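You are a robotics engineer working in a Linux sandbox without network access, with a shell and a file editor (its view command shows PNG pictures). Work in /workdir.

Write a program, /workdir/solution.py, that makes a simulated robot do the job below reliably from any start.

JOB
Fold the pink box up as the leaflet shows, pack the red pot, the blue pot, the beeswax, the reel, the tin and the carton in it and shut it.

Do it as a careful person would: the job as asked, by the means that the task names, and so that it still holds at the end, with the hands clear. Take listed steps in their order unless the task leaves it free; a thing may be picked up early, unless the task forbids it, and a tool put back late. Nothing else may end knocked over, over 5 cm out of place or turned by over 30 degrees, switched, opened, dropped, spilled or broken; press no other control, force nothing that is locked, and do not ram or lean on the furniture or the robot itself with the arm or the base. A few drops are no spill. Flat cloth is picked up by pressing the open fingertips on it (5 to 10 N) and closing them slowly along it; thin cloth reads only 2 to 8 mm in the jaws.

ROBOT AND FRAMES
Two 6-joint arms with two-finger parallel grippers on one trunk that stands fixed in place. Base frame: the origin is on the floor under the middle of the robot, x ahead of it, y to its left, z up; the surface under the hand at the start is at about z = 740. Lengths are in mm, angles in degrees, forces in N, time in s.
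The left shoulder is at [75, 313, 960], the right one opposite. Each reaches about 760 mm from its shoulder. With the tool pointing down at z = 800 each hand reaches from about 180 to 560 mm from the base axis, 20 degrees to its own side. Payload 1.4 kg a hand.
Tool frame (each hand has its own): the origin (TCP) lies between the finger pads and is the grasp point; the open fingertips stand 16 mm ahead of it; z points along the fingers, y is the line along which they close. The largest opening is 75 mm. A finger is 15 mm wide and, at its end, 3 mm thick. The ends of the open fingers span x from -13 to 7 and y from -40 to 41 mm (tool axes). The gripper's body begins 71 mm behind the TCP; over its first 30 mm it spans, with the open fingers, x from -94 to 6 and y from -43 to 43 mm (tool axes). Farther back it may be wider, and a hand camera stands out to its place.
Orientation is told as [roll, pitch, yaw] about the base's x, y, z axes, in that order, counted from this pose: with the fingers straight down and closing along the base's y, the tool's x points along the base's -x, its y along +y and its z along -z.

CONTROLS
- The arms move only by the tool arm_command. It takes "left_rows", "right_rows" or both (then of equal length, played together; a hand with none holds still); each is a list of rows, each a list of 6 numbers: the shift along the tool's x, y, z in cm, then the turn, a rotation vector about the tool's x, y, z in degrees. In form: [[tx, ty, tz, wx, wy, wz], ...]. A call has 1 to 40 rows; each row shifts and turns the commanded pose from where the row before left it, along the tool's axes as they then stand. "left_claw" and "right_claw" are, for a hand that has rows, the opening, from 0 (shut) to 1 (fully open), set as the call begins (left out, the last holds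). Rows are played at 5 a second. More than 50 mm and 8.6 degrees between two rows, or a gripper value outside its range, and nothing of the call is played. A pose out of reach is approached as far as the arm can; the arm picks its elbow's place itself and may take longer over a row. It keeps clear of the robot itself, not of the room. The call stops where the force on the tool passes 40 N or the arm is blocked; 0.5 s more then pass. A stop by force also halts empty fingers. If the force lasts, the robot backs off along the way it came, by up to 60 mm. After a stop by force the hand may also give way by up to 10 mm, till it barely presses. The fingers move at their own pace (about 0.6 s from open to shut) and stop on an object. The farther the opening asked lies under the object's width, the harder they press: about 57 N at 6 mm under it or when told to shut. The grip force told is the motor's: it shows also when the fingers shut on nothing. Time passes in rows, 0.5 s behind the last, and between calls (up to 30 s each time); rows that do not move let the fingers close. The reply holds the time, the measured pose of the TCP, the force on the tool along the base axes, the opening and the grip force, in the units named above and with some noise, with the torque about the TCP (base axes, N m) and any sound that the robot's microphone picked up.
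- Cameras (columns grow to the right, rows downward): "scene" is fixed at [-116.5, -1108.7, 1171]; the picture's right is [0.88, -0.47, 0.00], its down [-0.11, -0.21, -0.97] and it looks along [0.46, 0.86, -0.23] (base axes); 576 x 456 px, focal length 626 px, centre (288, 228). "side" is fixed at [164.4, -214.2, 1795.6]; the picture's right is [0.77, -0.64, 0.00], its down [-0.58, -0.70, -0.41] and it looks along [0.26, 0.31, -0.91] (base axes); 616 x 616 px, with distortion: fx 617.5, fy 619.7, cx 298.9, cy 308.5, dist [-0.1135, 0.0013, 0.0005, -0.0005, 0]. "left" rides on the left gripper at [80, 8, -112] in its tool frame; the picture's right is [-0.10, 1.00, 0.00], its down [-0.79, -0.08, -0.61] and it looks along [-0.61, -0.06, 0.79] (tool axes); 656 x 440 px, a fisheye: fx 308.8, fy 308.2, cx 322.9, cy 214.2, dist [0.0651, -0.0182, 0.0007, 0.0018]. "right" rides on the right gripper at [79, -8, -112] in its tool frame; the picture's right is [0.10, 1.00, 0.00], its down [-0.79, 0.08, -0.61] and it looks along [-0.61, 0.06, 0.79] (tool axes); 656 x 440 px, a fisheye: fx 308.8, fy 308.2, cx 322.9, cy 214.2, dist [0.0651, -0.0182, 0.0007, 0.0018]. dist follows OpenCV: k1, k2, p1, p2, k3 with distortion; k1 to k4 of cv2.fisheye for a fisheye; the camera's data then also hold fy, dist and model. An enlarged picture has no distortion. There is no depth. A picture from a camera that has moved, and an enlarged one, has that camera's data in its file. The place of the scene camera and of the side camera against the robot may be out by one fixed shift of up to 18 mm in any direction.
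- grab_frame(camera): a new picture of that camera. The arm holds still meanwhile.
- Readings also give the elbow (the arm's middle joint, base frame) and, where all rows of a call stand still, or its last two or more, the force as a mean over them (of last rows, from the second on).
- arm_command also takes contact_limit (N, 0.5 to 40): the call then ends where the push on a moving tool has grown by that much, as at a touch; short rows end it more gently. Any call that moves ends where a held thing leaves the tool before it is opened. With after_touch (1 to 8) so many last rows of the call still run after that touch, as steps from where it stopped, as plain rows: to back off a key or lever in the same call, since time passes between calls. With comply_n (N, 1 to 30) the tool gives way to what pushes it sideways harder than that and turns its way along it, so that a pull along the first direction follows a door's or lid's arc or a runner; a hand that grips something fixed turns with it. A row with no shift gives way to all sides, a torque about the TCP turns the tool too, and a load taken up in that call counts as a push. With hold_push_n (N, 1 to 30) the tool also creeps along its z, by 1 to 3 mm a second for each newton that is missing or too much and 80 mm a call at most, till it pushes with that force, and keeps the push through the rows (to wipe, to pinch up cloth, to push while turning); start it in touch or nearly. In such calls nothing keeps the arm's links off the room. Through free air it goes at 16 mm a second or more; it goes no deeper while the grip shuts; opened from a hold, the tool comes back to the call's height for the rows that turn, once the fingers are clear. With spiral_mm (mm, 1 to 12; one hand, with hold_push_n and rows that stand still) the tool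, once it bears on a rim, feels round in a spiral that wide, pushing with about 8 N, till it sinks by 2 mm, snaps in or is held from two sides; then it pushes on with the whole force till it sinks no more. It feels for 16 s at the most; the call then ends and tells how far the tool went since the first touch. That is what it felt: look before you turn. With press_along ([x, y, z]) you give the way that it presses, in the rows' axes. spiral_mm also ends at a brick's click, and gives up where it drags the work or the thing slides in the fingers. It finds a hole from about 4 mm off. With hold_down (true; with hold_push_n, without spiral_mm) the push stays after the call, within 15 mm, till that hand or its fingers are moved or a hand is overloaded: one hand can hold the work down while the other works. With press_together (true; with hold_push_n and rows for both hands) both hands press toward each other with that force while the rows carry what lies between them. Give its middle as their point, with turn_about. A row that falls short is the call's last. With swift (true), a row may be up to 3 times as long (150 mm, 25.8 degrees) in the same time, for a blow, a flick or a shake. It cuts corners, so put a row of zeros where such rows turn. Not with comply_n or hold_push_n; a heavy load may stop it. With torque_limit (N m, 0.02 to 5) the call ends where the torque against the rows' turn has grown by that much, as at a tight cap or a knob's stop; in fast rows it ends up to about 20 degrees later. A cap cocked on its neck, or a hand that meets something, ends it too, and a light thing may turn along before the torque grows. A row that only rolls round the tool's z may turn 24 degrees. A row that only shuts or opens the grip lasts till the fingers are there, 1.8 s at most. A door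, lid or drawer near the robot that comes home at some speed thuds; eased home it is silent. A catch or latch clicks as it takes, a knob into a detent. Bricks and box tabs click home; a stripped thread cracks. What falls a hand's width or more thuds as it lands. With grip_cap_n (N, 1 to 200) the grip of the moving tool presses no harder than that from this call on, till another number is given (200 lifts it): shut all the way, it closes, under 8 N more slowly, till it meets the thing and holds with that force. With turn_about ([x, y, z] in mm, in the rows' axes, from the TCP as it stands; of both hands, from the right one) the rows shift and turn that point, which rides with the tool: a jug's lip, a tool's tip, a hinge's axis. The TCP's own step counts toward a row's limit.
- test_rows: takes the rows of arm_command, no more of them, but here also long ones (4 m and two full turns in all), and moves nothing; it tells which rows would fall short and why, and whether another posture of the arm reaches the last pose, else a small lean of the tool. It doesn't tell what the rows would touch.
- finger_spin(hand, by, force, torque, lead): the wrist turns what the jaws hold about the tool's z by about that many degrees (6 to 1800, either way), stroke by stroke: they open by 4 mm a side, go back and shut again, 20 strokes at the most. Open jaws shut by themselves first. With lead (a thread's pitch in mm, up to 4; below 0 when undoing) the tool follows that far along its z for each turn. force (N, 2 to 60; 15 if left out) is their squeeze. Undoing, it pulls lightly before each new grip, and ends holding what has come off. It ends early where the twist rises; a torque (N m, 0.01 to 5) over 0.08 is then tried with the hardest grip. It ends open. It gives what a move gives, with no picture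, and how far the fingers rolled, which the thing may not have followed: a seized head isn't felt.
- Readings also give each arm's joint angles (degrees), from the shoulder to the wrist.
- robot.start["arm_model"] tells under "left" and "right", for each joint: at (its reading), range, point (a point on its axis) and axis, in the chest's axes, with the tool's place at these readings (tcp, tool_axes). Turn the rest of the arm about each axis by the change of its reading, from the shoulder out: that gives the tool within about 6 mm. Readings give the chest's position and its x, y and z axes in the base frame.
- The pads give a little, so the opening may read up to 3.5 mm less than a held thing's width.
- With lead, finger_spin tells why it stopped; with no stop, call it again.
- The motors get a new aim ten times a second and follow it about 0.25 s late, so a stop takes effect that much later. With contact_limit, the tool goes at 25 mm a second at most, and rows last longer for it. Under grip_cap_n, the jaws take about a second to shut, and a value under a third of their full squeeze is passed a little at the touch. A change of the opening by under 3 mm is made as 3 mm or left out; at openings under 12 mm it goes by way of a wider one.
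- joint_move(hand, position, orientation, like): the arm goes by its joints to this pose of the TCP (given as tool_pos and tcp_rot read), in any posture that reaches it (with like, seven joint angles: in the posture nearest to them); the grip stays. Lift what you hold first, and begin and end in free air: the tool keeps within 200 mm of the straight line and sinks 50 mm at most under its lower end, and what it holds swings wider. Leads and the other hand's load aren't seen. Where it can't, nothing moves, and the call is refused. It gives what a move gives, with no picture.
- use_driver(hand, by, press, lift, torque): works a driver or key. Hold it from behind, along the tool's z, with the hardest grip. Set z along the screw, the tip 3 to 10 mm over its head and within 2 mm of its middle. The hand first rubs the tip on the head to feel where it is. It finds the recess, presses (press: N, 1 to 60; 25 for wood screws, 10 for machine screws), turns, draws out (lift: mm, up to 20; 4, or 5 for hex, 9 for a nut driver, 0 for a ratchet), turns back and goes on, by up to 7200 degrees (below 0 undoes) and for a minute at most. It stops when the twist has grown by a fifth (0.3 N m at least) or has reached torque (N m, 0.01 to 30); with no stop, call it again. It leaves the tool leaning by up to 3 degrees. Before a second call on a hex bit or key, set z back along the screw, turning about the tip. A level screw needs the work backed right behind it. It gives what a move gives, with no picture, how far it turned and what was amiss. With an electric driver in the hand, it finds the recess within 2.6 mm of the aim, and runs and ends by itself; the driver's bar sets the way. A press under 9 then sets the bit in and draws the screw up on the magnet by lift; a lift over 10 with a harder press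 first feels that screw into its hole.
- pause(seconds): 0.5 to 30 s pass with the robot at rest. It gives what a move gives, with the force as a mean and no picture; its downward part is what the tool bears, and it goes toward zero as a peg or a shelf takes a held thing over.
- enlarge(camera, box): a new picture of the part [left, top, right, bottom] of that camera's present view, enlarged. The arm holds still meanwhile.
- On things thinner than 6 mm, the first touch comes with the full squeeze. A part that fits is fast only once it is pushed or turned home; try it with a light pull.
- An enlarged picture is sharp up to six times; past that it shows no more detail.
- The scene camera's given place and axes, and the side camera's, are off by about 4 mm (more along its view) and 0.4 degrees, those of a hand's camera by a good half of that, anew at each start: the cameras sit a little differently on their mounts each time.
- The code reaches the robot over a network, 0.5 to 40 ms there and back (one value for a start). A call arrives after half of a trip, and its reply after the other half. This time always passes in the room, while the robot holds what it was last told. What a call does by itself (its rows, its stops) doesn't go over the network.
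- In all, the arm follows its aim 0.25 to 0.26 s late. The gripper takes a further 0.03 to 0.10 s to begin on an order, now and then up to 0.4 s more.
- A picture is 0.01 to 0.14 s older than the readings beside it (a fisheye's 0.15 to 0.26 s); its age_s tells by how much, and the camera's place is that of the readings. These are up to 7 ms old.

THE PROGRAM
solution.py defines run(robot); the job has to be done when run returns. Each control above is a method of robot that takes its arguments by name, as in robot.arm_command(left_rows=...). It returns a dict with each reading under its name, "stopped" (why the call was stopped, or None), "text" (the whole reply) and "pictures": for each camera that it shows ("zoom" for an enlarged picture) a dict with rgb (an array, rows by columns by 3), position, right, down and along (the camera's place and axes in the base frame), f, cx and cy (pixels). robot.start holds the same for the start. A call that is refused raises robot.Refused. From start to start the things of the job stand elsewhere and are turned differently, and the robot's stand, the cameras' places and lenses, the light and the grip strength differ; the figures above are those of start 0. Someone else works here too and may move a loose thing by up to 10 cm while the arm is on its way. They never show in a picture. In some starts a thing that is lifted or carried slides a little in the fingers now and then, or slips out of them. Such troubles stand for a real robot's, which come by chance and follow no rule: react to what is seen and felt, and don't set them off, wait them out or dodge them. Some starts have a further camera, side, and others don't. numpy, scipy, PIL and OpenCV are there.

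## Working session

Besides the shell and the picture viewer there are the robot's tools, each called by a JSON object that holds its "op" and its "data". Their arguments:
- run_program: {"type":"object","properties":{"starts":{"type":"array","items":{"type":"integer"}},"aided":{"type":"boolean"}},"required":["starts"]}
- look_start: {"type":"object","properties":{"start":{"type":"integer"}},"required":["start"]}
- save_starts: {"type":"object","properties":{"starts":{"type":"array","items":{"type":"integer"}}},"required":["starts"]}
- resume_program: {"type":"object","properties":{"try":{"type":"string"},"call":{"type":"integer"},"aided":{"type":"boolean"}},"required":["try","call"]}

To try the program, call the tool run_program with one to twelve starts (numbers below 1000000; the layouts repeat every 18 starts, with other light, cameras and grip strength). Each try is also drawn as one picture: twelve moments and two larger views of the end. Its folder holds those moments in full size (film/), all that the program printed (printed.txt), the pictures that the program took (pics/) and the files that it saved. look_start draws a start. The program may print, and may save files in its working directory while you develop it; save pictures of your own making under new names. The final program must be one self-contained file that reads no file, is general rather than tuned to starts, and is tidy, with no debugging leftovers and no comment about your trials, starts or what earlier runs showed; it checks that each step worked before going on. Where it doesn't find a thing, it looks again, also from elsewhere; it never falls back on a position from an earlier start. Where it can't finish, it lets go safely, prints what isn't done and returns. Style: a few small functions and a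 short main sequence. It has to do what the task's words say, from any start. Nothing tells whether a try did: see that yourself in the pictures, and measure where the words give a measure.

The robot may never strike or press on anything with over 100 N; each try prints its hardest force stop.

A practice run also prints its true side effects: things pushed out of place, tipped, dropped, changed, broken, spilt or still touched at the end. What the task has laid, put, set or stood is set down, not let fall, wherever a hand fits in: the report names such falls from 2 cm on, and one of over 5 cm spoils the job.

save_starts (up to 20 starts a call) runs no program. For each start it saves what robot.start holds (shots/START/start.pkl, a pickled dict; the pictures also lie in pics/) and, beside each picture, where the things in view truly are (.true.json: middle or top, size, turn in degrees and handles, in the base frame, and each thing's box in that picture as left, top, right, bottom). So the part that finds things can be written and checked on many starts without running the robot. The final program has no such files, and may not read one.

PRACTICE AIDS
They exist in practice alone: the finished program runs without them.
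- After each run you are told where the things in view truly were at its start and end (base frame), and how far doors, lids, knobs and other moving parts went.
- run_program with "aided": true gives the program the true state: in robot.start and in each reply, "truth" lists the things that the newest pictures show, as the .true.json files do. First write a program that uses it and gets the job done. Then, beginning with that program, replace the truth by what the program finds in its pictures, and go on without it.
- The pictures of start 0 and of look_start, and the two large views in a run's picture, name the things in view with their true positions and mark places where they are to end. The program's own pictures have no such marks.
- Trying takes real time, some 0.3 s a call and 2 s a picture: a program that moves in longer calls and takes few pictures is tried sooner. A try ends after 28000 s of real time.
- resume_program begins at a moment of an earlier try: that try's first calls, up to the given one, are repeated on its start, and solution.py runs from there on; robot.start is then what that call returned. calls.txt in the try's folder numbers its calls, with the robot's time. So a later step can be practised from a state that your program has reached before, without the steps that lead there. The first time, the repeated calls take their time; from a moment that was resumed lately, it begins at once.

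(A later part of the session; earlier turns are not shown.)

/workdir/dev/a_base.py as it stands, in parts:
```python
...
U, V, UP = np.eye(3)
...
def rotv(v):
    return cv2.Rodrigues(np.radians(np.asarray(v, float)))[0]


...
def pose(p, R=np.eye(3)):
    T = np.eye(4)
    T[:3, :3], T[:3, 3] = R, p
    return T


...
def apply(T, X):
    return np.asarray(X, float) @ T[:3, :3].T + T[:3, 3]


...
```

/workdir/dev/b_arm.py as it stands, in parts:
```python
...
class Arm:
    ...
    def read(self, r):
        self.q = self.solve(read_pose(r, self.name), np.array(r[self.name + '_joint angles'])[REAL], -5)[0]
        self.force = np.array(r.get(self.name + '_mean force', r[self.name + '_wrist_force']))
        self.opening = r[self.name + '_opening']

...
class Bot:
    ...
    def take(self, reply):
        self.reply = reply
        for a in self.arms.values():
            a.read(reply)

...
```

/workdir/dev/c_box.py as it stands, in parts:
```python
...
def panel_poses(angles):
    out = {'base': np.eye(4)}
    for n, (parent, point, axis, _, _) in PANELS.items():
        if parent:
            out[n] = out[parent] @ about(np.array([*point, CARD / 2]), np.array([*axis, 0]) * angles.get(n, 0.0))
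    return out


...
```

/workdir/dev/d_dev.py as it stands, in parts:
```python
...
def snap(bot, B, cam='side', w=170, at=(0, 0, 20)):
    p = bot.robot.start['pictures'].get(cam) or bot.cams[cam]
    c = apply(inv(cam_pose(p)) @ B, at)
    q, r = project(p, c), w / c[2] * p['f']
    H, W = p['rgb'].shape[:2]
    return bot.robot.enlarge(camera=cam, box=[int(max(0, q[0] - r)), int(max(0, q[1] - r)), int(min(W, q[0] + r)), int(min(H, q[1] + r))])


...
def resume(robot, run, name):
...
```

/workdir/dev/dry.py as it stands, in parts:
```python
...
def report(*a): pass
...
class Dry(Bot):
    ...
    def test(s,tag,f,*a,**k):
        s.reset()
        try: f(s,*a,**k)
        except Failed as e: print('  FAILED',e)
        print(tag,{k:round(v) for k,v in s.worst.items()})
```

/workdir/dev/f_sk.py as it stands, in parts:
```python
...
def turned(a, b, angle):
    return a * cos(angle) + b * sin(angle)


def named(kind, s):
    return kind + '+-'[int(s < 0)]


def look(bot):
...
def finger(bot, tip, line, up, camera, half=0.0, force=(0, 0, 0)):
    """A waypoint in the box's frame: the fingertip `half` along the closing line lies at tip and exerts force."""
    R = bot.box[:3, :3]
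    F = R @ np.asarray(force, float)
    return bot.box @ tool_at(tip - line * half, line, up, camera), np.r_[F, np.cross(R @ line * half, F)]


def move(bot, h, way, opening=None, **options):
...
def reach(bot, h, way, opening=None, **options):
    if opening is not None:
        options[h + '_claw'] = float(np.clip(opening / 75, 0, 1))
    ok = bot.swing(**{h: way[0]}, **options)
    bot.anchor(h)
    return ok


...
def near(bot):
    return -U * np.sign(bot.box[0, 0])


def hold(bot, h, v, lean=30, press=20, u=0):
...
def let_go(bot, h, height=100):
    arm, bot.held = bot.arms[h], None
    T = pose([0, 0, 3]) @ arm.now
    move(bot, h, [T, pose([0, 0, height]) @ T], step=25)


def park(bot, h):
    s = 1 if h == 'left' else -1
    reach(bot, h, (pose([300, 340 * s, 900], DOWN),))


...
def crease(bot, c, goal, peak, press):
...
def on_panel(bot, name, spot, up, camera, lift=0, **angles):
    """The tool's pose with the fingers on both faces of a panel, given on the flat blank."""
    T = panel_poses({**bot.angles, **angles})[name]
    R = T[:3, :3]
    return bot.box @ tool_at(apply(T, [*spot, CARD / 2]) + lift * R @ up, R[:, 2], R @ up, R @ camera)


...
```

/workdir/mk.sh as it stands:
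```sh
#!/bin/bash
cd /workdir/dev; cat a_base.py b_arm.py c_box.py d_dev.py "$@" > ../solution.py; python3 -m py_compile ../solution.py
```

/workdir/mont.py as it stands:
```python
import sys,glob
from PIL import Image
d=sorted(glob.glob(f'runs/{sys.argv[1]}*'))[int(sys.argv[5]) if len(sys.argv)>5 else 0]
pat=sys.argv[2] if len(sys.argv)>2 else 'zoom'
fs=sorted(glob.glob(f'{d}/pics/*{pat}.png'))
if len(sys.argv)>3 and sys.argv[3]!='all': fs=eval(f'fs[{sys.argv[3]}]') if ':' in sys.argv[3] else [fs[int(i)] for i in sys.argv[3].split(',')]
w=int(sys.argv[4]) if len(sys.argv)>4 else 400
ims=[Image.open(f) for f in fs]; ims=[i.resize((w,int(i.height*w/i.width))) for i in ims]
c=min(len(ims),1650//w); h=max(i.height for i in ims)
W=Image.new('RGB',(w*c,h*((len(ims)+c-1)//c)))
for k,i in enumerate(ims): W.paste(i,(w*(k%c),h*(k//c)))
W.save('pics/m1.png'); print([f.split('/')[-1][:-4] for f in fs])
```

{"op": "resume_program", "data": {"try": "050_start7", "call": 443, "aided": true}}

```text
start 7: the program ran to its end; ended at 698 s after 38 calls; force stops 0; side effects: kit box back is still touched; kit box lid is still touched; kit box flap is still touched; kit box right dust is still touched; picture: runs/051_start7/film.png
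truly, at the start (base frame, mm): pink box middle [412.0, -73.0, 741.0], turned 14.0 degrees; red pot middle [551.0, 137.0, 751.0], turned 111.0 degrees; pink box inside top [412.0, -72.0, 743.0], turned 14.0 degrees; blue pot middle [646.0, 150.0, 751.0], turned 173.0 degrees; beeswax middle [608.0, -199.0, 749.0], turned 101.0 degrees; reel middle [554.0, 213.0, 750.0], turned -159.0 degrees; tin middle [645.0, -263.0, 749.0], turned -57.0 degrees; carton middle [617.0, -20.0, 750.0], turned -153.0 degrees; teal peg bar middle [436.0, -628.0, 753.0], turned -87.0 degrees; pink box left lid wing middle [275.0, 109.0, 741.0], turned to 0.0 degrees (shut 90.0, open 0.0); pink box lid middle [363.0, 127.0, 741.0], turned to 0.0 degrees (shut 90.0, open 0.0); pink peg bar middle [486.0, -632.0, 753.0], turned 88.0 degrees; pink box lid flap middle [341.0, 220.0, 741.0], turned to 0.0 degrees (shut 90.0, open 0.0); pink box right lid wing middle [451.0, 152.0, 741.0], turned to 0.0 degrees (shut 90.0, open 0.0); pink box left back ear middle [290.0, 5.0, 741.0], turned to 0.0 degrees (shut 90.0, open 0.0); pink peg bar middle [536.0, -628.0, 753.0], turned -89.0 degrees
truly, at the end (base frame, mm): pink box middle [376.0, -102.0, 823.0], turned 3.0 degrees; red pot middle [551.0, 137.0, 751.0], turned 111.0 degrees; pink box inside top [376.0, -104.0, 825.0], turned 3.0 degrees; blue pot middle [646.0, 150.0, 751.0], turned 173.0 degrees; beeswax middle [608.0, -199.0, 749.0], turned 101.0 degrees; reel middle [554.0, 213.0, 750.0], turned -159.0 degrees; tin middle [645.0, -263.0, 749.0], turned -57.0 degrees; carton middle [617.0, -20.0, 750.0], turned -153.0 degrees; pink box back wall middle [377.0, -126.0, 904.0], turned to 91.0 degrees (shut 90.0, open 0.0);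 pink box wall top middle [379.0, -151.0, 745.0], turned to 86.6 degrees (shut 90.0, open 0.0); pink box left back ear middle [327.0, -130.0, 895.0], turned to 102.4 degrees (shut 90.0, open 0.0); pink box inner wall middle [377.0, -127.0, 749.0], turned to 92.5 degrees (shut 90.0, open 0.0); pink box front wall middle [377.0, -127.0, 741.0], turned to 90.1 degrees (shut 90.0, open 0.0); pink box lid middle [379.0, -156.0, 980.0], turned to -86.9 degrees (shut 90.0, open 0.0); pink box right back ear middle [428.0, -124.0, 895.0], turned to 102.5 degrees (shut 90.0, open 0.0); pink box left lid wing middle [310.0, -178.0, 982.0], turned to 97.5 degrees (shut 90.0, open 0.0)
truly, parts that move: pink box left lid wing turns from 90 (shut) to 0 (open) degrees: 0 at the start, 0 to 98.1 on the way, 97.5 at the end; pink box lid turns from 90 (shut) to 0 (open) degrees: 0 at the start, -87 to 32.5 on the way, -86.9 at the end; pink box lid flap turns from 90 (shut) to 0 (open) degrees: 0 at the start, 0 to 172 on the way, 95.4 at the end; pink box right lid wing turns from 90 (shut) to 0 (open) degrees: 0 at the start, 0 to 95.5 on the way, 95.2 at the end; pink box left back ear turns from 90 (shut) to 0 (open) degrees: 0 at the start, 0 to 107 on the way, 102.4 at the end; pink box back wall turns from 90 (shut) to 0 (open) degrees: -0.1 at the start, -0.2 to 91.2 on the way, 91 at the end; pink box right back ear turns from 90 (shut) to 0 (open) degrees: 79.4 at the start, 79.3 to 107.1 on the way, 102.5 at the end; pink box right side turns from 90 (shut) to 0 (open) degrees: 89.2 at the start, 89 to 89.2 on the way, 89.1 at the end
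```

```bash
cd /workdir && cat runs/051*/log.txt | tail -62 | cut -c1-200; python3 mont.py 051 zoom all 600
```

```text
hold r (-1,10,14) d(-1,0,11) e(5,8,-4) F(4,1,-25) o0 | [374, -56, 741, 0] 
pinched l (-70,226,16) d(-0,1,-1) e(-0,-2,3) F(-0,-1,-1) o2 | [374, -56, 741, 0] 
raised 40 l (-71,187,93) d(-1,-0,-3) e(-5,2,5) F(2,-2,2) o2 | [374, -56, 742, 0] lid=20.2
raised 80 l (-77,141,137) d(-7,29,0) e(66,28,-4) F(1,-7,4) o2 | [373, -59, 751, 2] inner=91.2 lid=32.5 top=87.9 wing-=96.0
raised 96 l (-79,114,146) d(-9,36,8) e(85,31,-13) F(1,-8,2) o2 | [374, -59, 745, 3] inner=91.6 lid=-2.1 top=87.5 wing-=94.2
raised 45 l (-73,175,106) d(-3,-5,2) e(-11,-2,14) F(-2,3,-0) o2 | [375, -58, 741, 2] inner=91.6 lid=14.2 top=87.6
   look t=660 (375.0, -58.0, 741.0, 2.0, 0) front=89 top=88 inner=92 wing+=95 flap=95 fear+=90 side+=89 bear-=80 side-=89 bear+=80 fear-=90 wing-=98
CHECKPOINT open 462
push 70 5.1 l (-3,133,178) d(-3,-0,4) e(-5,1,2) F(-0,-2,2) o0 | [375, -46, 784, 1] lid=11.3 wing+=95.2 wing-=97.5
push 92 25 l (-1,19,177) d(-1,-2,9) e(-17,2,-2) F(2,-4,-2) o0 | [378, -63, 808, 1] back=66.4 bear+=87.7 bear-=87.7
push 92 40 l (-3,-1,165) d(-3,6,16) e(-12,9,3) F(4,-7,-6) o0 | [379, -65, 809, 1] back=90.5 bear+=90.0 bear-=90.0
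push 92 55 l (-5,-31,169) d(-5,-1,46) e(-41,6,-0) F(4,-7,-12) o0 | [379, -79, 816, 1] back=90.5 bear+=90.2 bear-=90.2
push 92 70 l (-6,-63,168) d(-6,-18,76) e(-88,-5,-3) F(4,-6,-19) o0 | [379, -94, 821, 1] back=90.9 bear+=99.7 bear-=99.8 lid=-70.6
push 92 80 l (-6,-74,164) d(-6,-23,94) e(-112,-0,-4) F(3,-7,-24) o0 | [379, -99, 822, 1] back=91.2 bear-=107.0 lid=-80.7
push 90 90 l (-7,-82,158) d(-7,-32,107) e(-134,5,-5) F(3,-6,-27) o0 | [379, -104, 822, 1] back=91.2 bear+=107.1 bear-=104.5 lid=-86.2
   stop: stopped in row 4 (left hand): the arm was blocked; the commanded pose is now the measured one []
push 90 90 l (-8,-86,169) d(0,0,0) e(0,0,0) F(1,-2,-4) o0 | [375, -103, 823, 5] back=90.0 bear+=89.6 bear-=89.6 lid=-85.3
off l (-5,-86,164) d(-5,-35,53) e(-112,4,-1) F(5,-4,-12) o0 | [376, -103, 823, 4] back=91.0 bear+=102.5 bear-=102.4 lid=-87.0
   look t=698 (376.0, -102.0, 823.0, 3.0, 90) front=90 top=87 lid=-87 inner=92 wing+=95 flap=95 fear+=90 side+=89 back=91 bear-=102 side-=89 bear+=102 fear-=90 wing-=98
['540_zoom']
```

```bash
cd /workdir && cat > dev/g_lid.py <<'E'


def grip_front(bot, h):
    at = lambda z, f=0: finger(bot, np.array([0, -78.5, z]), V, UP, near(bot), 0, -f * UP)
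    reach(bot, h, at(100), 36, grip_cap_n=200)
    move(bot, h, [at(60), at(12)], step=15)
    move(bot, h, at(12), 0, hold=3)
    move(bot, h, at(12, 6))
    bot.held = h, at(12, 6)
    report(bot, 'gripped', bot.box, [h])


def free_front(bot, h):
    at = lambda z: finger(bot, np.array([0, -78.5, z]), V, UP, near(bot))
    bot.held = None
    move(bot, h, at(12), 30, hold=2)
    move(bot, h, [at(62), finger(bot, np.array([0, -140, 70]), V, turned(UP, -V, 20), near(bot))], step=20)


def raise_back(bot, h):
    """Take a wing of the lid and stand the back wall up with it."""
    s = np.sign(near(bot)[0])
    name = named('wing', s)
    def at(t, lift=0):
        return on_panel(bot, name, (s * 88, 205), turned(s * U, V, 42 + max(0, t - 55)), V - s * U, lift, back=0.7 * t, lid=0.3 * t)
    reach(bot, h, (at(0, 70),), 30, grip_cap_n=200)
    move(bot, h, at(0), step=15)
    move(bot, h, at(0), 0, hold=3)
    report(bot, 'pinched', bot.box, [h])
    for a, b in ((0, 40), (40, 80), (80, 112), (112, 58)):
        move(bot, h, [at(t) for t in np.linspace(a, b, 6)[1:]], hold=1)
        report(bot, f'raised {b}', bot.box, [h])
    move(bot, h, at(58), 30, hold=1)
    move(bot, h, at(58, 70), step=15)


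def behind(bot, back, lid, s, off=0, f=0):
    """The shut fingers on the lid's outer face, s from its crease."""
    T = panel_poses({'back': back, 'lid': lid})['lid']
    lean = np.clip(140 - back - lid, 8, 63)
    return finger(bot, apply(T, [0, 129.5 + s, -off]), V, turned(UP, V, lean), near(bot), 0, f * T[:3, 2])


def push_lid(bot, h, other):
    back, lid = bot.angles['back'], bot.angles['lid']
    first = behind(bot, back, lid, 25, 12)[0]
    away = pose(-150 * first[:3, 2]) @ first
    reach(bot, h, (pose([0, 0, 60]) @ away,), 0)
    move(bot, h, [away, first])
    for b, l, s, f in ((70, lid, 20, 1.5), (92, lid, 18, 3), (92, 30, 25, 2)):
        move(bot, h, behind(bot, b, l, s, 0, f), step=10, hold=1)
        report(bot, f'push {b} {l}', bot.box, [h])
    checkpoint(bot, 'upright')
    free_front(bot, other)
    stop = lambda x, z: finger(bot, np.array([0, -83 - x, z]), V, turned(UP, -V, 35), near(bot))
    move(bot, other, [stop(40, 25), stop(1, 25)], 0, step=15)
    for b, l, s, f in ((92, 45, 45, 2), (92, 60, 60, 2), (92, 72, 70, 2), (92, 82, 80, 2), (90, 90, 85, 2), (90, 90, 90, 10)):
        move(bot, h, behind(bot, b, l, s, 0, f), step=10, hold=1)
        report(bot, f'push {b} {l}', bot.box, [h])
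    for off in (4, 10, 25, 60):
        move(bot, h, behind(bot, 90, 90, 90, off), step=10, hold=1)
        report(bot, 'off', bot.box, [h])
E
cat > dev/e7.py <<'E'
def run(robot):
    bot = resume(robot, '050', 'flap')
    let_go(bot, 'right')
    grip_front(bot, 'right')
    raise_back(bot, 'left')
    park(bot, 'left')
    look(bot)
    checkpoint(bot, 'open')
    bot.watch = ('back', 'lid', 'flap', 'wing+', 'wing-')
    push_lid(bot, 'left', 'right')
    bot.take(bot.robot.pause(seconds=5))
    look(bot)
    snap(bot, bot.box, 'side', 150, (0, 0, 40))
E
cat > /tmp/t3.py <<'E'
exec(open('/workdir/dev/dry.py').read())
def checkpoint(*a): pass
b=Dry(7,(373,-56,0),**{'wing+':96,'wing-':98})
park(b,'left')
b.test('hold',grip_front,'right')
b.test('raise',raise_back,'left')
b.angles['back']=40;b.angles['lid']=15
park(b,'left')
b.test('push',push_lid,'left','right')
E
./mk.sh f_sk.py g_lid.py e7.py; python3 /tmp/t3.py
```

```text
hold {'margin': 15, 'plate': 92, 'hands': 377, 'off': 14, 'rows': 25}
raise {'margin': 3, 'plate': 60, 'hands': 0, 'off': 0, 'rows': 56}
push {'margin': 14, 'plate': 89, 'hands': 63, 'off': 44, 'rows': 80}
```

```bash
cd /workdir && sed -i "s/(80, 112), (112, 58)/(80, 102), (102, 52)/; s/at(58)/at(52)/; s/at(58, 70)/at(52, 70)/" dev/g_lid.py && ./mk.sh f_sk.py g_lid.py e7.py; python3 /tmp/t3.py
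```

```text
hold {'margin': 15, 'plate': 92, 'hands': 377, 'off': 14, 'rows': 25}
raise {'margin': 8, 'plate': 60, 'hands': 5, 'off': 0, 'rows': 56}
push {'margin': 14, 'plate': 89, 'hands': 63, 'off': 44, 'rows': 80}
```

{"op": "resume_program", "data": {"try": "050_start7", "call": 443, "aided": true}}

```text
start 7: the program ran to its end; ended at 696 s after 48 calls; force stops 0; side effects: kit box lid is still touched; picture: runs/052_start7/film.png
truly, at the start (base frame, mm): pink box middle [412.0, -73.0, 741.0], turned 14.0 degrees; red pot middle [551.0, 137.0, 751.0], turned 111.0 degrees; pink box inside top [412.0, -72.0, 743.0], turned 14.0 degrees; blue pot middle [646.0, 150.0, 751.0], turned 173.0 degrees; beeswax middle [608.0, -199.0, 749.0], turned 101.0 degrees; reel middle [554.0, 213.0, 750.0], turned -159.0 degrees; tin middle [645.0, -263.0, 749.0], turned -57.0 degrees; carton middle [617.0, -20.0, 750.0], turned -153.0 degrees; teal peg bar middle [436.0, -628.0, 753.0], turned -87.0 degrees; pink box left lid wing middle [275.0, 109.0, 741.0], turned to 0.0 degrees (shut 90.0, open 0.0); pink box lid middle [363.0, 127.0, 741.0], turned to 0.0 degrees (shut 90.0, open 0.0); pink peg bar middle [486.0, -632.0, 753.0], turned 88.0 degrees; pink box lid flap middle [341.0, 220.0, 741.0], turned to 0.0 degrees (shut 90.0, open 0.0); pink box right lid wing middle [451.0, 152.0, 741.0], turned to 0.0 degrees (shut 90.0, open 0.0); pink box left back ear middle [290.0, 5.0, 741.0], turned to 0.0 degrees (shut 90.0, open 0.0); pink peg bar middle [536.0, -628.0, 753.0], turned -89.0 degrees
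truly, at the end (base frame, mm): pink box middle [364.0, -296.0, 744.0], turned -4.0 degrees; red pot middle [551.0, 137.0, 751.0], turned 111.0 degrees; pink box inside top [364.0, -294.0, 745.0], turned -4.0 degrees; blue pot middle [646.0, 150.0, 751.0], turned 173.0 degrees; beeswax middle [608.0, -199.0, 749.0], turned 101.0 degrees; reel middle [554.0, 213.0, 750.0], turned -159.0 degrees; tin middle [645.0, -263.0, 749.0], turned -57.0 degrees; carton middle [617.0, -20.0, 750.0], turned -153.0 degrees; pink box lid flap middle [377.0, -88.0, 875.0], turned to 95.8 degrees (shut 90.0, open 0.0); pink box lid middle [375.0, -119.0, 805.0], turned to 46.9 degrees (shut 90.0, open 0.0); pink box back wall middle [371.0, -191.0, 743.0], turned to 6.0 degrees (shut 90.0, open 0.0); pink box left back ear middle [319.0, -209.0, 766.0], turned to 79.9 degrees (shut 90.0, open 0.0); pink box right back ear middle [419.0, -215.0, 766.0], turned to 78.9 degrees (shut 90.0, open 0.0); pink box left lid wing middle [305.0, -127.0, 819.0], turned to 96.4 degrees (shut 90.0, open 0.0); pink box right lid wing middle [445.0, -136.0, 819.0], turned to 95.1 degrees (shut 90.0, open 0.0); pink box left side middle [287.0, -290.0, 768.0], turned to 89.2 degrees (shut 90.0, open 0.0)
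truly, parts that move: pink box left lid wing turns from 90 (shut) to 0 (open) degrees: 0 at the start, 0 to 98.2 on the way, 96.4 at the end; pink box lid turns from 90 (shut) to 0 (open) degrees: 0 at the start, 0 to 77.9 on the way, 46.9 at the end; pink box lid flap turns from 90 (shut) to 0 (open) degrees: 0 at the start, 0 to 140.3 on the way, 95.8 at the end; pink box right lid wing turns from 90 (shut) to 0 (open) degrees: 0 at the start, 0 to 95.2 on the way, 95.1 at the end; pink box left back ear turns from 90 (shut) to 0 (open) degrees: 0 at the start, 0 to 81.2 on the way, 79.9 at the end; pink box inner wall turns from 90 (shut) to 0 (open) degrees: 89.4 at the start, 89.1 to 91.7 on the way, 90.7 at the end; pink box front wall turns from 90 (shut) to 0 (open) degrees: 89.4 at the start, 89.4 to 90.5 on the way, 89.4 at the end; pink box wall top turns from 90 (shut) to 0 (open) degrees: 89.8 at the start, 88.5 to 91.6 on the way, 88.5 at the end
```

```bash
cd /workdir && cat runs/052*/log.txt | tail -62 | cut -c1-200; python3 mont.py 052 zoom all 600
```

```text
gripped r (-3,-81,8) d(-3,-3,-4) e(-3,6,-5) F(-0,1,-8) o8 | [374, -59, 742, -1] 
pinched l (-70,206,16) d(1,1,-1) e(-2,-5,3) F(-0,-1,-1) o2 | [372, -59, 741, 0] 
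raised 40 l (-71,172,83) d(-1,0,-2) e(-6,0,1) F(1,-1,1) o2 | [373, -59, 742, 0] lid=21.0
raised 80 l (-78,135,112) d(-8,29,-6) e(63,31,-2) F(2,-7,5) o2 | [370, -61, 747, 1] lid=36.1 top=91.6
   stop: None [('left hand out of reach, approached as far as the arm can', 'row 2 (row 2: the arm would meet the other arm; short by 8.0 mm and 1.0 degrees)')]
raised 102 l (-81,126,115) d(-2,-5,1) e(-5,-3,1) F(2,-4,3) o2 | [369, -63, 744, 2] inner=91.0 lid=24.9
   stop: None [('left hand out of reach, approached as far as the arm can', 'row 1 (row 1: the arm would meet the other arm; short by 12.0 mm and 2.0 degrees)')]
raised 52 l (-82,115,122) d(-0,-1,0) e(-1,-0,1) F(1,-5,1) o2 | [370, -64, 744, 3] inner=91.2 lid=6.8
   look t=659 (370.0, -64.0, 742.0, 2.0, 0) front=90 top=89 inner=92 wing+=95 flap=95 fear+=90 side+=89 bear-=80 side-=89 bear+=79 fear-=90 wing-=98
CHECKPOINT open 466
push 70 0.1 l (-0,112,57) d(-0,6,-8) e(22,4,11) F(-0,-2,2) o0 | [374, -89, 741, 2] back=21.9 lid=57.9 wing-=96.4
push 92 0.1 l (2,78,74) d(2,-3,6) e(-11,-2,-0) F(2,-4,-0) o0 | [374, -89, 741, 2] back=36.2 lid=77.7 wing-=96.4
push 92 30 l (0,76,76) d(0,8,4) e(8,3,7) F(2,-6,-5) o0 | [374, -89, 741, 2] back=37.3 lid=77.4 wing-=96.4
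CHECKPOINT upright 472
push 92 45 l (-0,45,77) d(-0,-3,-5) e(-6,1,-1) F(2,-3,0) o0 | [364, -228, 741, -3] back=17.4 flap=95.8 lid=46.8 wing+=95.1 wing-=96.4
push 92 60 l (-1,28,73) d(-1,0,-6) e(-2,1,-1) F(2,-4,0) o0 | [364, -248, 741, -3] back=15.9 flap=95.8 lid=47.4 wing+=95.1 wing-=96.4
push 92 72 l (-1,16,63) d(-1,3,-7) e(5,2,-0) F(3,-3,-0) o0 | [363, -278, 741, -3] back=12.9 flap=95.8 lid=43.0 wing+=95.1 wing-=96.4
push 92 82 l (-1,8,54) d(-1,8,-5) e(14,7,-0) F(3,-4,-1) o0 | [363, -289, 747, -4] back=7.0 flap=97.6 lid=51.8 wing+=95.1 wing-=96.4
push 90 90 l (-1,7,49) d(-1,10,-2) e(16,8,1) F(3,-5,-4) o0 | [363, -291, 751, -4] back=6.8 flap=101.5 lid=54.7 wing+=95.1 wing-=96.4
push 90 90 l (-7,32,19) d(-7,40,-32) e(90,22,3) F(3,-7,-4) o0 | [368, -307, 752, -1] back=7.1 flap=140.3 lid=37.7 wing+=95.1 wing-=96.4
off l (-2,12,41) d(-2,20,-14) e(42,12,0) F(-0,-3,1) o0 | [366, -303, 751, -3] back=7.0 flap=109.7 lid=48.2 wing+=95.1 wing-=96.4
off l (2,4,56) d(2,12,-5) e(27,-1,-1) F(1,-2,2) o0 | [363, -299, 751, -4] back=6.9 flap=96.1 lid=53.1 wing+=95.1 wing-=96.4
off l (3,-1,71) d(3,7,-5) e(18,-6,0) F(-1,-0,2) o0 | [364, -297, 750, -4] back=7.0 flap=95.9 lid=53.0 wing+=95.1 wing-=96.4
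off l (3,-2,108) d(3,6,-3) e(15,-5,1) F(-0,-1,2) o0 | [364, -296, 744, -4] back=6.0 flap=95.8 lid=46.5 wing+=95.1 wing-=96.4
   look t=696 (364.0, -296.0, 744.0, -4.0, 2) front=90 top=89 lid=47 inner=92 wing+=95 flap=96 fear+=90 side+=89 back=6 bear-=80 side-=89 bear+=79 fear-=90 wing-=96
['550_zoom']
```

```bash
cd /workdir && cat > dev/e7.py <<'E'
def again(bot, h, name, spot, up, camera, peak, dwell):
    at = lambda angle, lift=0: on_panel(bot, name, spot, up, camera, lift, **{name: angle})
    angle = bot.angles[name]
    reach(bot, h, (at(angle, 45),), 26, grip_cap_n=200)
    move(bot, h, at(angle), step=15)
    move(bot, h, at(angle), 0, hold=3)
    move(bot, h, [at(t) for t in np.linspace(angle, peak, 14)[1:]], hold=1)
    report(bot, f'turned {peak}', bot.box, [h])
    if dwell:
        bot.take(bot.robot.pause(seconds=dwell))
    move(bot, h, [at(t) for t in np.linspace(peak, 85, 14)[1:]], hold=1)
    move(bot, h, at(85), 24, hold=1)
    move(bot, h, at(85, 45), step=15)
    look(bot)


def run(robot):
    bot = resume(robot, '049', 'tray')
    grip_front(bot, 'right')
    look(bot)
    again(bot, 'left', 'bear+', (107, 120), U, V, 155, 10)
    again(bot, 'left', 'bear+', (108, 125), U, V, 172, 0)
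    again(bot, 'left', 'bear-', (-108, 125), -U, -V, 172, 0)
    checkpoint(bot, 'tray')
E
cat > /tmp/t3.py <<'E'
exec(open('/workdir/dev/dry.py').read())
def checkpoint(*a): pass
b=Dry(7,(379,-60,4),**{'side+':89,'side-':89,'bear+':80,'bear-':80})
park(b,'left')
b.test('hold',grip_front,'right')
b.test('a',again,'left', 'bear+', (108, 125), U, V, 172, 0)
b.test('a',again,'left', 'bear-', (-108, 125), -U, -V, 172, 0)
b.test('a',again,'left', 'bear-', (-108, 125), -U, V, 172, 0)
E
./mk.sh f_sk.py g_lid.py e7.py; python3 /tmp/t3.py
```

```text
hold {'margin': 15, 'plate': 102, 'hands': 383, 'off': 15, 'rows': 25}
  FAILED the left hand does not reach [447. -22. 789.] (22, [ 35.  57.  64.  60.  89. 115.])
a {'margin': 21, 'plate': 122, 'hands': 54, 'off': 0, 'rows': 16}
a {'margin': 30, 'plate': 58, 'hands': 7, 'off': 0, 'rows': 64}
  FAILED the left hand does not reach [342.  19. 790.] (27, [  51.   34.  106.   39.   91. -115.])
a {'margin': 3, 'plate': 66, 'hands': 62, 'off': 0, 'rows': 34}
```

```bash
cd /workdir && python3 - <<'E'
s=open('dev/e7.py').read()
s=s[:s.index('def run')]+'''def press_ear(bot, h, s):
    """Push a back ear round against its side wall, so that it springs back no farther than square."""
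    name = named('bear', s)
    def at(angle, off=0, f=0, z=34):
        T = panel_poses({**bot.angles, name: angle})[name]
        p = apply(T, [s * 100, 78.7 + 40, -5 - off])
        line = rotv([0, 0, s * 35]) @ U
        return finger(bot, np.r_[p[:2], z], line, UP, V if s * near(bot)[0] > 0 else near(bot), 0, f * T[:3, 2])
    angle = bot.angles[name]
    reach(bot, h, at(angle, 14, 0, 80), 0)
    move(bot, h, at(angle, 14), step=15)
    for way in ([at(t, 0, 1) for t in (angle + 5, 100, 115, 130)], [at(t, 0, 1.5) for t in (145, 160, 172)], [at(172, 0, 4)], [at(t) for t in (160, 145, 130, 115, 100, 90)]):
        move(bot, h, way, step=10, hold=1)
        report(bot, 'pressed', bot.box, [h])
    move(bot, h, [at(88, 8), at(88, 8, 0, 80)], step=15)
    look(bot)


def run(robot):
    bot = resume(robot, '049', 'tray')
    grip_front(bot, 'right')
    look(bot)
    again(bot, 'left', 'bear-', (-107, 120), -U, -V, 155, 10)
    press_ear(bot, 'left', 1)
    press_ear(bot, 'left', -1)
    checkpoint(bot, 'tray')
'''
open('dev/e7.py','w').write(s)
E
cat > /tmp/t3.py <<'E'
exec(open('/workdir/dev/dry.py').read())
def checkpoint(*a): pass
b=Dry(7,(379,-60,4),**{'side+':89,'side-':89,'bear+':80,'bear-':80})
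park(b,'left')
b.test('hold',grip_front,'right')
b.test('a',press_ear,'left', 1)
b.test('a',press_ear,'left', -1)
E
./mk.sh f_sk.py g_lid.py e7.py; python3 /tmp/t3.py
```

```text
hold {'margin': 15, 'plate': 102, 'hands': 383, 'off': 15, 'rows': 25}
  FAILED the left hand does not reach [441. -16. 790.] (14, [ 41.  77.  25.  78.  90. -10.])
a {'margin': 22, 'plate': 121, 'hands': -6, 'off': 7, 'rows': 23}
a {'margin': 22, 'plate': 39, 'hands': -5, 'off': 23, 'rows': 48}
```

```bash
cd /workdir && python3 - <<'E'
s=open('dev/e7.py').read()
s=s[:s.index('def run')]+'''def run(robot):
    bot = resume(robot, '049', 'tray')
    hold(bot, 'right', -40, 25)
    look(bot)
    again(bot, 'left', 'bear-', (-107, 120), -U, -V, 155, 10)
    again(bot, 'left', 'bear-', (-108, 125), -U, -V, 172, 0)
    park(bot, 'left')
    let_go(bot, 'right')
    park(bot, 'right')
    hold(bot, 'left', 200, 35)
    again(bot, 'right', 'bear+', (108, 125), U, V, 172, 0)
    park(bot, 'right')
    let_go(bot, 'left')
    checkpoint(bot, 'tray')
'''
open('dev/e7.py','w').write(s)
E
cat > /tmp/t3.py <<'E'
exec(open('/workdir/dev/dry.py').read())
def checkpoint(*a): pass
b=Dry(7,(379,-60,4),**{'side+':89,'side-':89,'bear+':80,'bear-':80})
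park(b,'left')
b.test('hold',hold,'right',-40,25)
b.test('a',again,'left', 'bear-', (-108, 125), -U, -V, 172, 0)
park(b,'right')
b.test('hold',hold,'left',200,35)
b.test('a',again,'right', 'bear+', (108, 125), U, V, 172, 0)
E
./mk.sh f_sk.py g_lid.py e7.py; python3 /tmp/t3.py
```

```text
hold {'margin': 16, 'plate': 85, 'hands': 385, 'off': 68, 'rows': 34}
a {'margin': 31, 'plate': 58, 'hands': 4, 'off': 0, 'rows': 71}
hold {'margin': 36, 'plate': 59, 'hands': 300, 'off': 66, 'rows': 27}
a {'margin': 11, 'plate': 125, 'hands': 75, 'off': 0, 'rows': 73}
```

{"op": "resume_program", "data": {"try": "049_start7", "call": 306, "aided": true}}

```text
start 7: the program ran to its end; ended at 565 s after 55 calls; force stops 0; side effects: none; picture: runs/053_start7/film.png
truly, at the start (base frame, mm): pink box middle [412.0, -73.0, 741.0], turned 14.0 degrees; red pot middle [551.0, 137.0, 751.0], turned 111.0 degrees; pink box inside top [412.0, -72.0, 743.0], turned 14.0 degrees; blue pot middle [646.0, 150.0, 751.0], turned 173.0 degrees; beeswax middle [608.0, -199.0, 749.0], turned 101.0 degrees; reel middle [554.0, 213.0, 750.0], turned -159.0 degrees; tin middle [645.0, -263.0, 749.0], turned -57.0 degrees; carton middle [617.0, -20.0, 750.0], turned -153.0 degrees; teal peg bar middle [436.0, -628.0, 753.0], turned -87.0 degrees; pink box left lid wing middle [275.0, 109.0, 741.0], turned to 0.0 degrees (shut 90.0, open 0.0); pink box lid middle [363.0, 127.0, 741.0], turned to 0.0 degrees (shut 90.0, open 0.0); pink peg bar middle [486.0, -632.0, 753.0], turned 88.0 degrees; pink box lid flap middle [341.0, 220.0, 741.0], turned to 0.0 degrees (shut 90.0, open 0.0); pink box right lid wing middle [451.0, 152.0, 741.0], turned to 0.0 degrees (shut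 90.0, open 0.0); pink box left back ear middle [290.0, 5.0, 741.0], turned to 0.0 degrees (shut 90.0, open 0.0); pink peg bar middle [536.0, -628.0, 753.0], turned -89.0 degrees
truly, at the end (base frame, mm): pink box middle [380.0, -70.0, 742.0], turned 5.0 degrees; red pot middle [551.0, 137.0, 751.0], turned 111.0 degrees; pink box inside top [380.0, -68.0, 743.0], turned 5.0 degrees; blue pot middle [646.0, 150.0, 751.0], turned 173.0 degrees; beeswax middle [608.0, -199.0, 749.0], turned 101.0 degrees; reel middle [554.0, 213.0, 750.0], turned -159.0 degrees; tin middle [645.0, -263.0, 749.0], turned -57.0 degrees; carton middle [617.0, -20.0, 750.0], turned -153.0 degrees; pink box lid middle [363.0, 136.0, 741.0], turned to 0.0 degrees (shut 90.0, open 0.0); pink box left lid wing middle [273.0, 132.0, 742.0], turned to 0.1 degrees (shut 90.0, open 0.0); pink box lid flap middle [356.0, 231.0, 742.0], turned to 0.1 degrees (shut 90.0, open 0.0); pink box right lid wing middle [453.0, 146.0, 742.0], turned to 0.2 degrees (shut 90.0, open 0.0); pink box back wall middle [371.0, 36.0, 742.0], turned to -0.0 degrees (shut 90.0, open 0.0); pink box left back ear middle [324.0, 9.0, 765.0], turned to 80.3 degrees (shut 90.0, open 0.0); pink box right back ear middle [423.0, 15.0, 766.0], turned to 83.7 degrees (shut 90.0, open 0.0); pink box left front ear middle [339.0, -152.0, 765.0], turned to 89.6 degrees (shut 90.0, open 0.0)
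truly, parts that move: pink box left lid wing turns from 90 (shut) to 0 (open) degrees: 0 at the start, 0 to 0.1 on the way, 0.1 at the end; pink box lid turns from 90 (shut) to 0 (open) degrees: 0 at the start, -0.2 to 0.4 on the way, 0 at the end; pink box lid flap turns from 90 (shut) to 0 (open) degrees: 0 at the start, 0 to 0.1 on the way, 0.1 at the end; pink box right lid wing turns from 90 (shut) to 0 (open) degrees: 0 at the start, 0 to 0.2 on the way, 0.2 at the end; pink box left back ear turns from 90 (shut) to 0 (open) degrees: 0 at the start, 0 to 137.2 on the way, 80.3 at the end; pink box wall top turns from 90 (shut) to 0 (open) degrees: 75.9 at the start, 75.9 to 95.1 on the way, 94.8 at the end; pink box inner wall turns from 90 (shut) to 0 (open) degrees: 103 at the start, 84 to 103 on the way, 84.3 at the end; pink box front wall turns from 90 (shut) to 0 (open) degrees: 89.6 at the start, 89.3 to 89.6 on the way, 89.4 at the end
```

```bash
cd /workdir && cat runs/053*/log.txt | tail -62 | cut -c1-200
```

```text
hold r (0,-39,0) d(0,1,-3) e(-8,-5,2) F(0,-1,-25) o0 | [379, -60, 742, 4] side+=89.3 side-=89.3
   look t=475 (379.0, -60.0, 742.0, 4.0, 0) front=89 top=91 inner=88 fear+=90 side+=89 bear-=80 side-=89 bear+=79 fear-=90
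   stop: None [('left hand out of reach, approached as far as the arm can', 'row 12 (row 12: the arm would meet the other arm; short by 4.0 mm and 6.0 degrees)')]
   stop: None [('right hand out of reach, approached as far as the arm can', 'row 1 (row 1: the arm would meet the other arm; short by 5.0 mm and 2.0 degrees)')]
turned 155 l (-50,45,30) d(-0,0,0) e(-0,0,-1) F(0,3,-3) o2 | [380, -61, 741, 3] bear-=136.7 inner=85.3 top=93.9
   stop: None [('left hand out of reach, approached as far as the arm can', 'row 1 (row 1: the arm would meet the other arm; short by 5.0 mm and 7.0 degrees)')]
   stop: stopped in row 14 (right hand): the arm was blocked (forearm on the other arm); the commanded pose is now the measured one []
   look t=503 (377.0, -67.0, 742.0, 6.0, 0) front=89 top=95 inner=84 fear+=90 side+=90 bear-=80 side-=90 bear+=79 fear-=90
   stop: None [('left hand out of reach, approached as far as the arm can', 'row 14 (row 14: the arm would meet the other arm; short by 3.0 mm and 4.0 degrees)')]
   stop: None [('right hand out of reach, approached as far as the arm can', 'row 3 (row 3: the arm would meet the other arm; short by 5.0 mm and 1.0 degrees)')]
turned 172 l (-38,54,31) d(-0,0,0) e(0,-0,-0) F(2,-2,0) o2 | [379, -67, 742, 4] bear-=121.7
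   stop: None [('left hand out of reach, approached as far as the arm can', 'row 1 (row 1: the arm would meet the other arm; short by 7.0 mm and 7.0 degrees)')]
   look t=519 (379.0, -67.0, 741.0, 4.0, 0) front=89 top=95 inner=84 fear+=90 side+=90 bear-=80 side-=90 bear+=79 fear-=90
hold l (-5,203,-5) d(-5,3,-8) e(9,9,2) F(-1,-1,-21) o0 | [377, -70, 741, 4] 
turned 172 r (62,32,30) d(-9,-0,-3) e(-2,12,-69) F(2,-1,-1) o2 | [380, -70, 742, 5] bear+=161.7
   look t=557 (380.0, -70.0, 741.0, 5.0, 0) front=89 top=95 inner=84 fear+=90 side+=90 bear-=80 side-=90 bear+=84 fear-=90
CHECKPOINT tray 361
```

```bash
cd /workdir && python3 - <<'E'
s=open('dev/e7.py').read()
s=s[:s.index('def run')]+'''def run(robot):
    bot = resume(robot, '049', 'tray')
    hold(bot, 'left', 200, 35)
    look(bot)
    again(bot, 'right', 'bear+', (107, 120), U, V, 155, 15)
    press_ear(bot, 'right', 1)
    press_ear(bot, 'right', -1)
    park(bot, 'right')
    let_go(bot, 'left')
    park(bot, 'left')
    checkpoint(bot, 'tray')
'''
s=s.replace("V if s * near(bot)[0] > 0 else near(bot), 0,","-V, 0,")
open('dev/e7.py','w').write(s)
E
cat > /tmp/t3.py <<'E'
exec(open('/workdir/dev/dry.py').read())
def checkpoint(*a): pass
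b=Dry(7,(379,-60,4),**{'side+':89,'side-':89,'bear+':80,'bear-':80})
park(b,'right')
b.test('hold',hold,'left',200,35)
b.test('a',again,'right', 'bear+', (107, 120), U, V, 155, 0)
b.test('a',press_ear,'right', 1)
b.test('a',press_ear,'right', -1)
E
./mk.sh f_sk.py g_lid.py e7.py; python3 /tmp/t3.py
```

```text
hold {'margin': 11, 'plate': 59, 'hands': 400, 'off': 66, 'rows': 27}
a {'margin': 9, 'plate': 126, 'hands': 72, 'off': 0, 'rows': 47}
  FAILED the right hand does not reach [413.  48. 836.] (303, [ 50. 115.   5.  85.  90. -78.])
a {'margin': 99, 'plate': 999, 'hands': 999, 'off': 0, 'rows': 0}
a {'margin': 11, 'plate': 50, 'hands': 24, 'off': 28, 'rows': 47}
```

```bash
cd /workdir && sed -i "s/line, UP, -V, 0,/line, UP, V if s * near(bot)[0] < 0 else -V, 0,/" dev/e7.py && ./mk.sh f_sk.py g_lid.py e7.py; python3 /tmp/t3.py
```

```text
hold {'margin': 11, 'plate': 59, 'hands': 400, 'off': 66, 'rows': 27}
a {'margin': 9, 'plate': 126, 'hands': 72, 'off': 0, 'rows': 47}
a {'margin': 10, 'plate': 138, 'hands': 39, 'off': 31, 'rows': 45}
a {'margin': 20, 'plate': 50, 'hands': 24, 'off': 28, 'rows': 55}
```

{"op": "resume_program", "data": {"try": "049_start7", "call": 306, "aided": true}}

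```text
start 7: the program crashed; ended at 475 s after 6 calls; force stops 0; side effects: kit box lid is still touched; picture: runs/054_start7/film.png
truly, at the start (base frame, mm): pink box middle [412.0, -73.0, 741.0], turned 14.0 degrees; red pot middle [551.0, 137.0, 751.0], turned 111.0 degrees; pink box inside top [412.0, -72.0, 743.0], turned 14.0 degrees; blue pot middle [646.0, 150.0, 751.0], turned 173.0 degrees; beeswax middle [608.0, -199.0, 749.0], turned 101.0 degrees; reel middle [554.0, 213.0, 750.0], turned -159.0 degrees; tin middle [645.0, -263.0, 749.0], turned -57.0 degrees; carton middle [617.0, -20.0, 750.0], turned -153.0 degrees; teal peg bar middle [436.0, -628.0, 753.0], turned -87.0 degrees; pink box left lid wing middle [275.0, 109.0, 741.0], turned to 0.0 degrees (shut 90.0, open 0.0); pink box lid middle [363.0, 127.0, 741.0], turned to 0.0 degrees (shut 90.0, open 0.0); pink peg bar middle [486.0, -632.0, 753.0], turned 88.0 degrees; pink box lid flap middle [341.0, 220.0, 741.0], turned to 0.0 degrees (shut 90.0, open 0.0); pink box right lid wing middle [451.0, 152.0, 741.0], turned to 0.0 degrees (shut 90.0, open 0.0); pink box left back ear middle [290.0, 5.0, 741.0], turned to 0.0 degrees (shut 90.0, open 0.0); pink peg bar middle [536.0, -628.0, 753.0], turned -89.0 degrees
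truly, at the end (base frame, mm): pink box middle [379.0, -60.0, 741.0], turned 4.0 degrees; red pot middle [551.0, 137.0, 751.0], turned 111.0 degrees; pink box inside top [379.0, -59.0, 743.0], turned 4.0 degrees; blue pot middle [646.0, 150.0, 751.0], turned 173.0 degrees; beeswax middle [608.0, -199.0, 749.0], turned 101.0 degrees; reel middle [554.0, 213.0, 750.0], turned -159.0 degrees; tin middle [645.0, -263.0, 749.0], turned -57.0 degrees; carton middle [617.0, -20.0, 750.0], turned -153.0 degrees; pink box lid middle [365.0, 145.0, 741.0], turned to 0.0 degrees (shut 90.0, open 0.0); pink box left lid wing middle [274.0, 142.0, 741.0], turned to 0.1 degrees (shut 90.0, open 0.0); pink box right lid wing middle [455.0, 155.0, 742.0], turned to 0.2 degrees (shut 90.0, open 0.0); pink box lid flap middle [358.0, 241.0, 741.0], turned to 0.1 degrees (shut 90.0, open 0.0); pink box back wall middle [372.0, 45.0, 741.0], turned to -0.0 degrees (shut 90.0, open 0.0); pink box left back ear middle [323.0, 19.0, 766.0], turned to 80.3 degrees (shut 90.0, open 0.0); pink box right back ear middle [424.0, 26.0, 766.0], turned to 79.1 degrees (shut 90.0, open 0.0); pink box left side middle [303.0, -66.0, 766.0], turned to 89.2 degrees (shut 90.0, open 0.0)
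truly, parts that move: pink box left lid wing turns from 90 (shut) to 0 (open) degrees: 0 at the start, 0 to 0.1 on the way, 0.1 at the end; pink box lid turns from 90 (shut) to 0 (open) degrees: 0 at the start, -0.2 to 0 on the way, 0 at the end; pink box lid flap turns from 90 (shut) to 0 (open) degrees: 0 at the start, 0 to 0.1 on the way, 0.1 at the end; pink box right lid wing turns from 90 (shut) to 0 (open) degrees: 0 at the start, 0 to 0.2 on the way, 0.2 at the end; pink box left back ear turns from 90 (shut) to 0 (open) degrees: 0 at the start, 0 to 80.3 on the way, 80.3 at the end; pink box left front ear turns from 90 (shut) to 0 (open) degrees: 89.6 at the start, 89.6 to 89.6 on the way, 89.6 at the end; pink box wall top turns from 90 (shut) to 0 (open) degrees: 90 at the start, 90 to 90 on the way, 90 at the end; pink box front wall turns from 90 (shut) to 0 (open) degrees: 89.4 at the start, 89.4 to 89.4 on the way, 89.4 at the end
Traceback (most recent call last):
  File "solution.py", line 960, in run
    again(bot, 'right', 'bear+', (107, 120), U, V, 155, 15)
    ~~~~~^^^^^^^^^^^^^^^^^^^^^^^^^^^^^^^^^^^^^^^^^^^^^^^^^^
  File "solution.py", line 925, in again
    reach(bot, h, (at(angle, 45),), 26, grip_cap_n=200)
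    ~~~~~^^^^^^^^^^^^^^^^^^^^^^^^^^^^^^^^^^^^^^^^^^^^^^
  File "solution.py", line 618, in reach
    ok = bot.swing(**{h: way[0]}, **options)
  File "solution.py", line 275, in swing
    raise Failed(f'the {h} hand does not reach {T[:3, 3].round()} ({err:.0f}, {q.round()})')
<run_path>.Failed: the right hand does not reach [419.  30. 837.] (22, [37. 80.  7. 83. 84. 47.])
```

```bash
cd /workdir && cat runs/054*/log.txt | tail -62 | cut -c1-200
```

```text
hold l (-7,203,-5) d(-6,3,-8) e(10,9,-0) F(-1,-1,-21) o0 | [379, -60, 741, 4] side-=89.2
   look t=475 (379.0, -60.0, 741.0, 4.0, 0) front=89 top=90 inner=89 fear+=90 side+=84 bear-=80 side-=89 bear+=79 fear-=90
```

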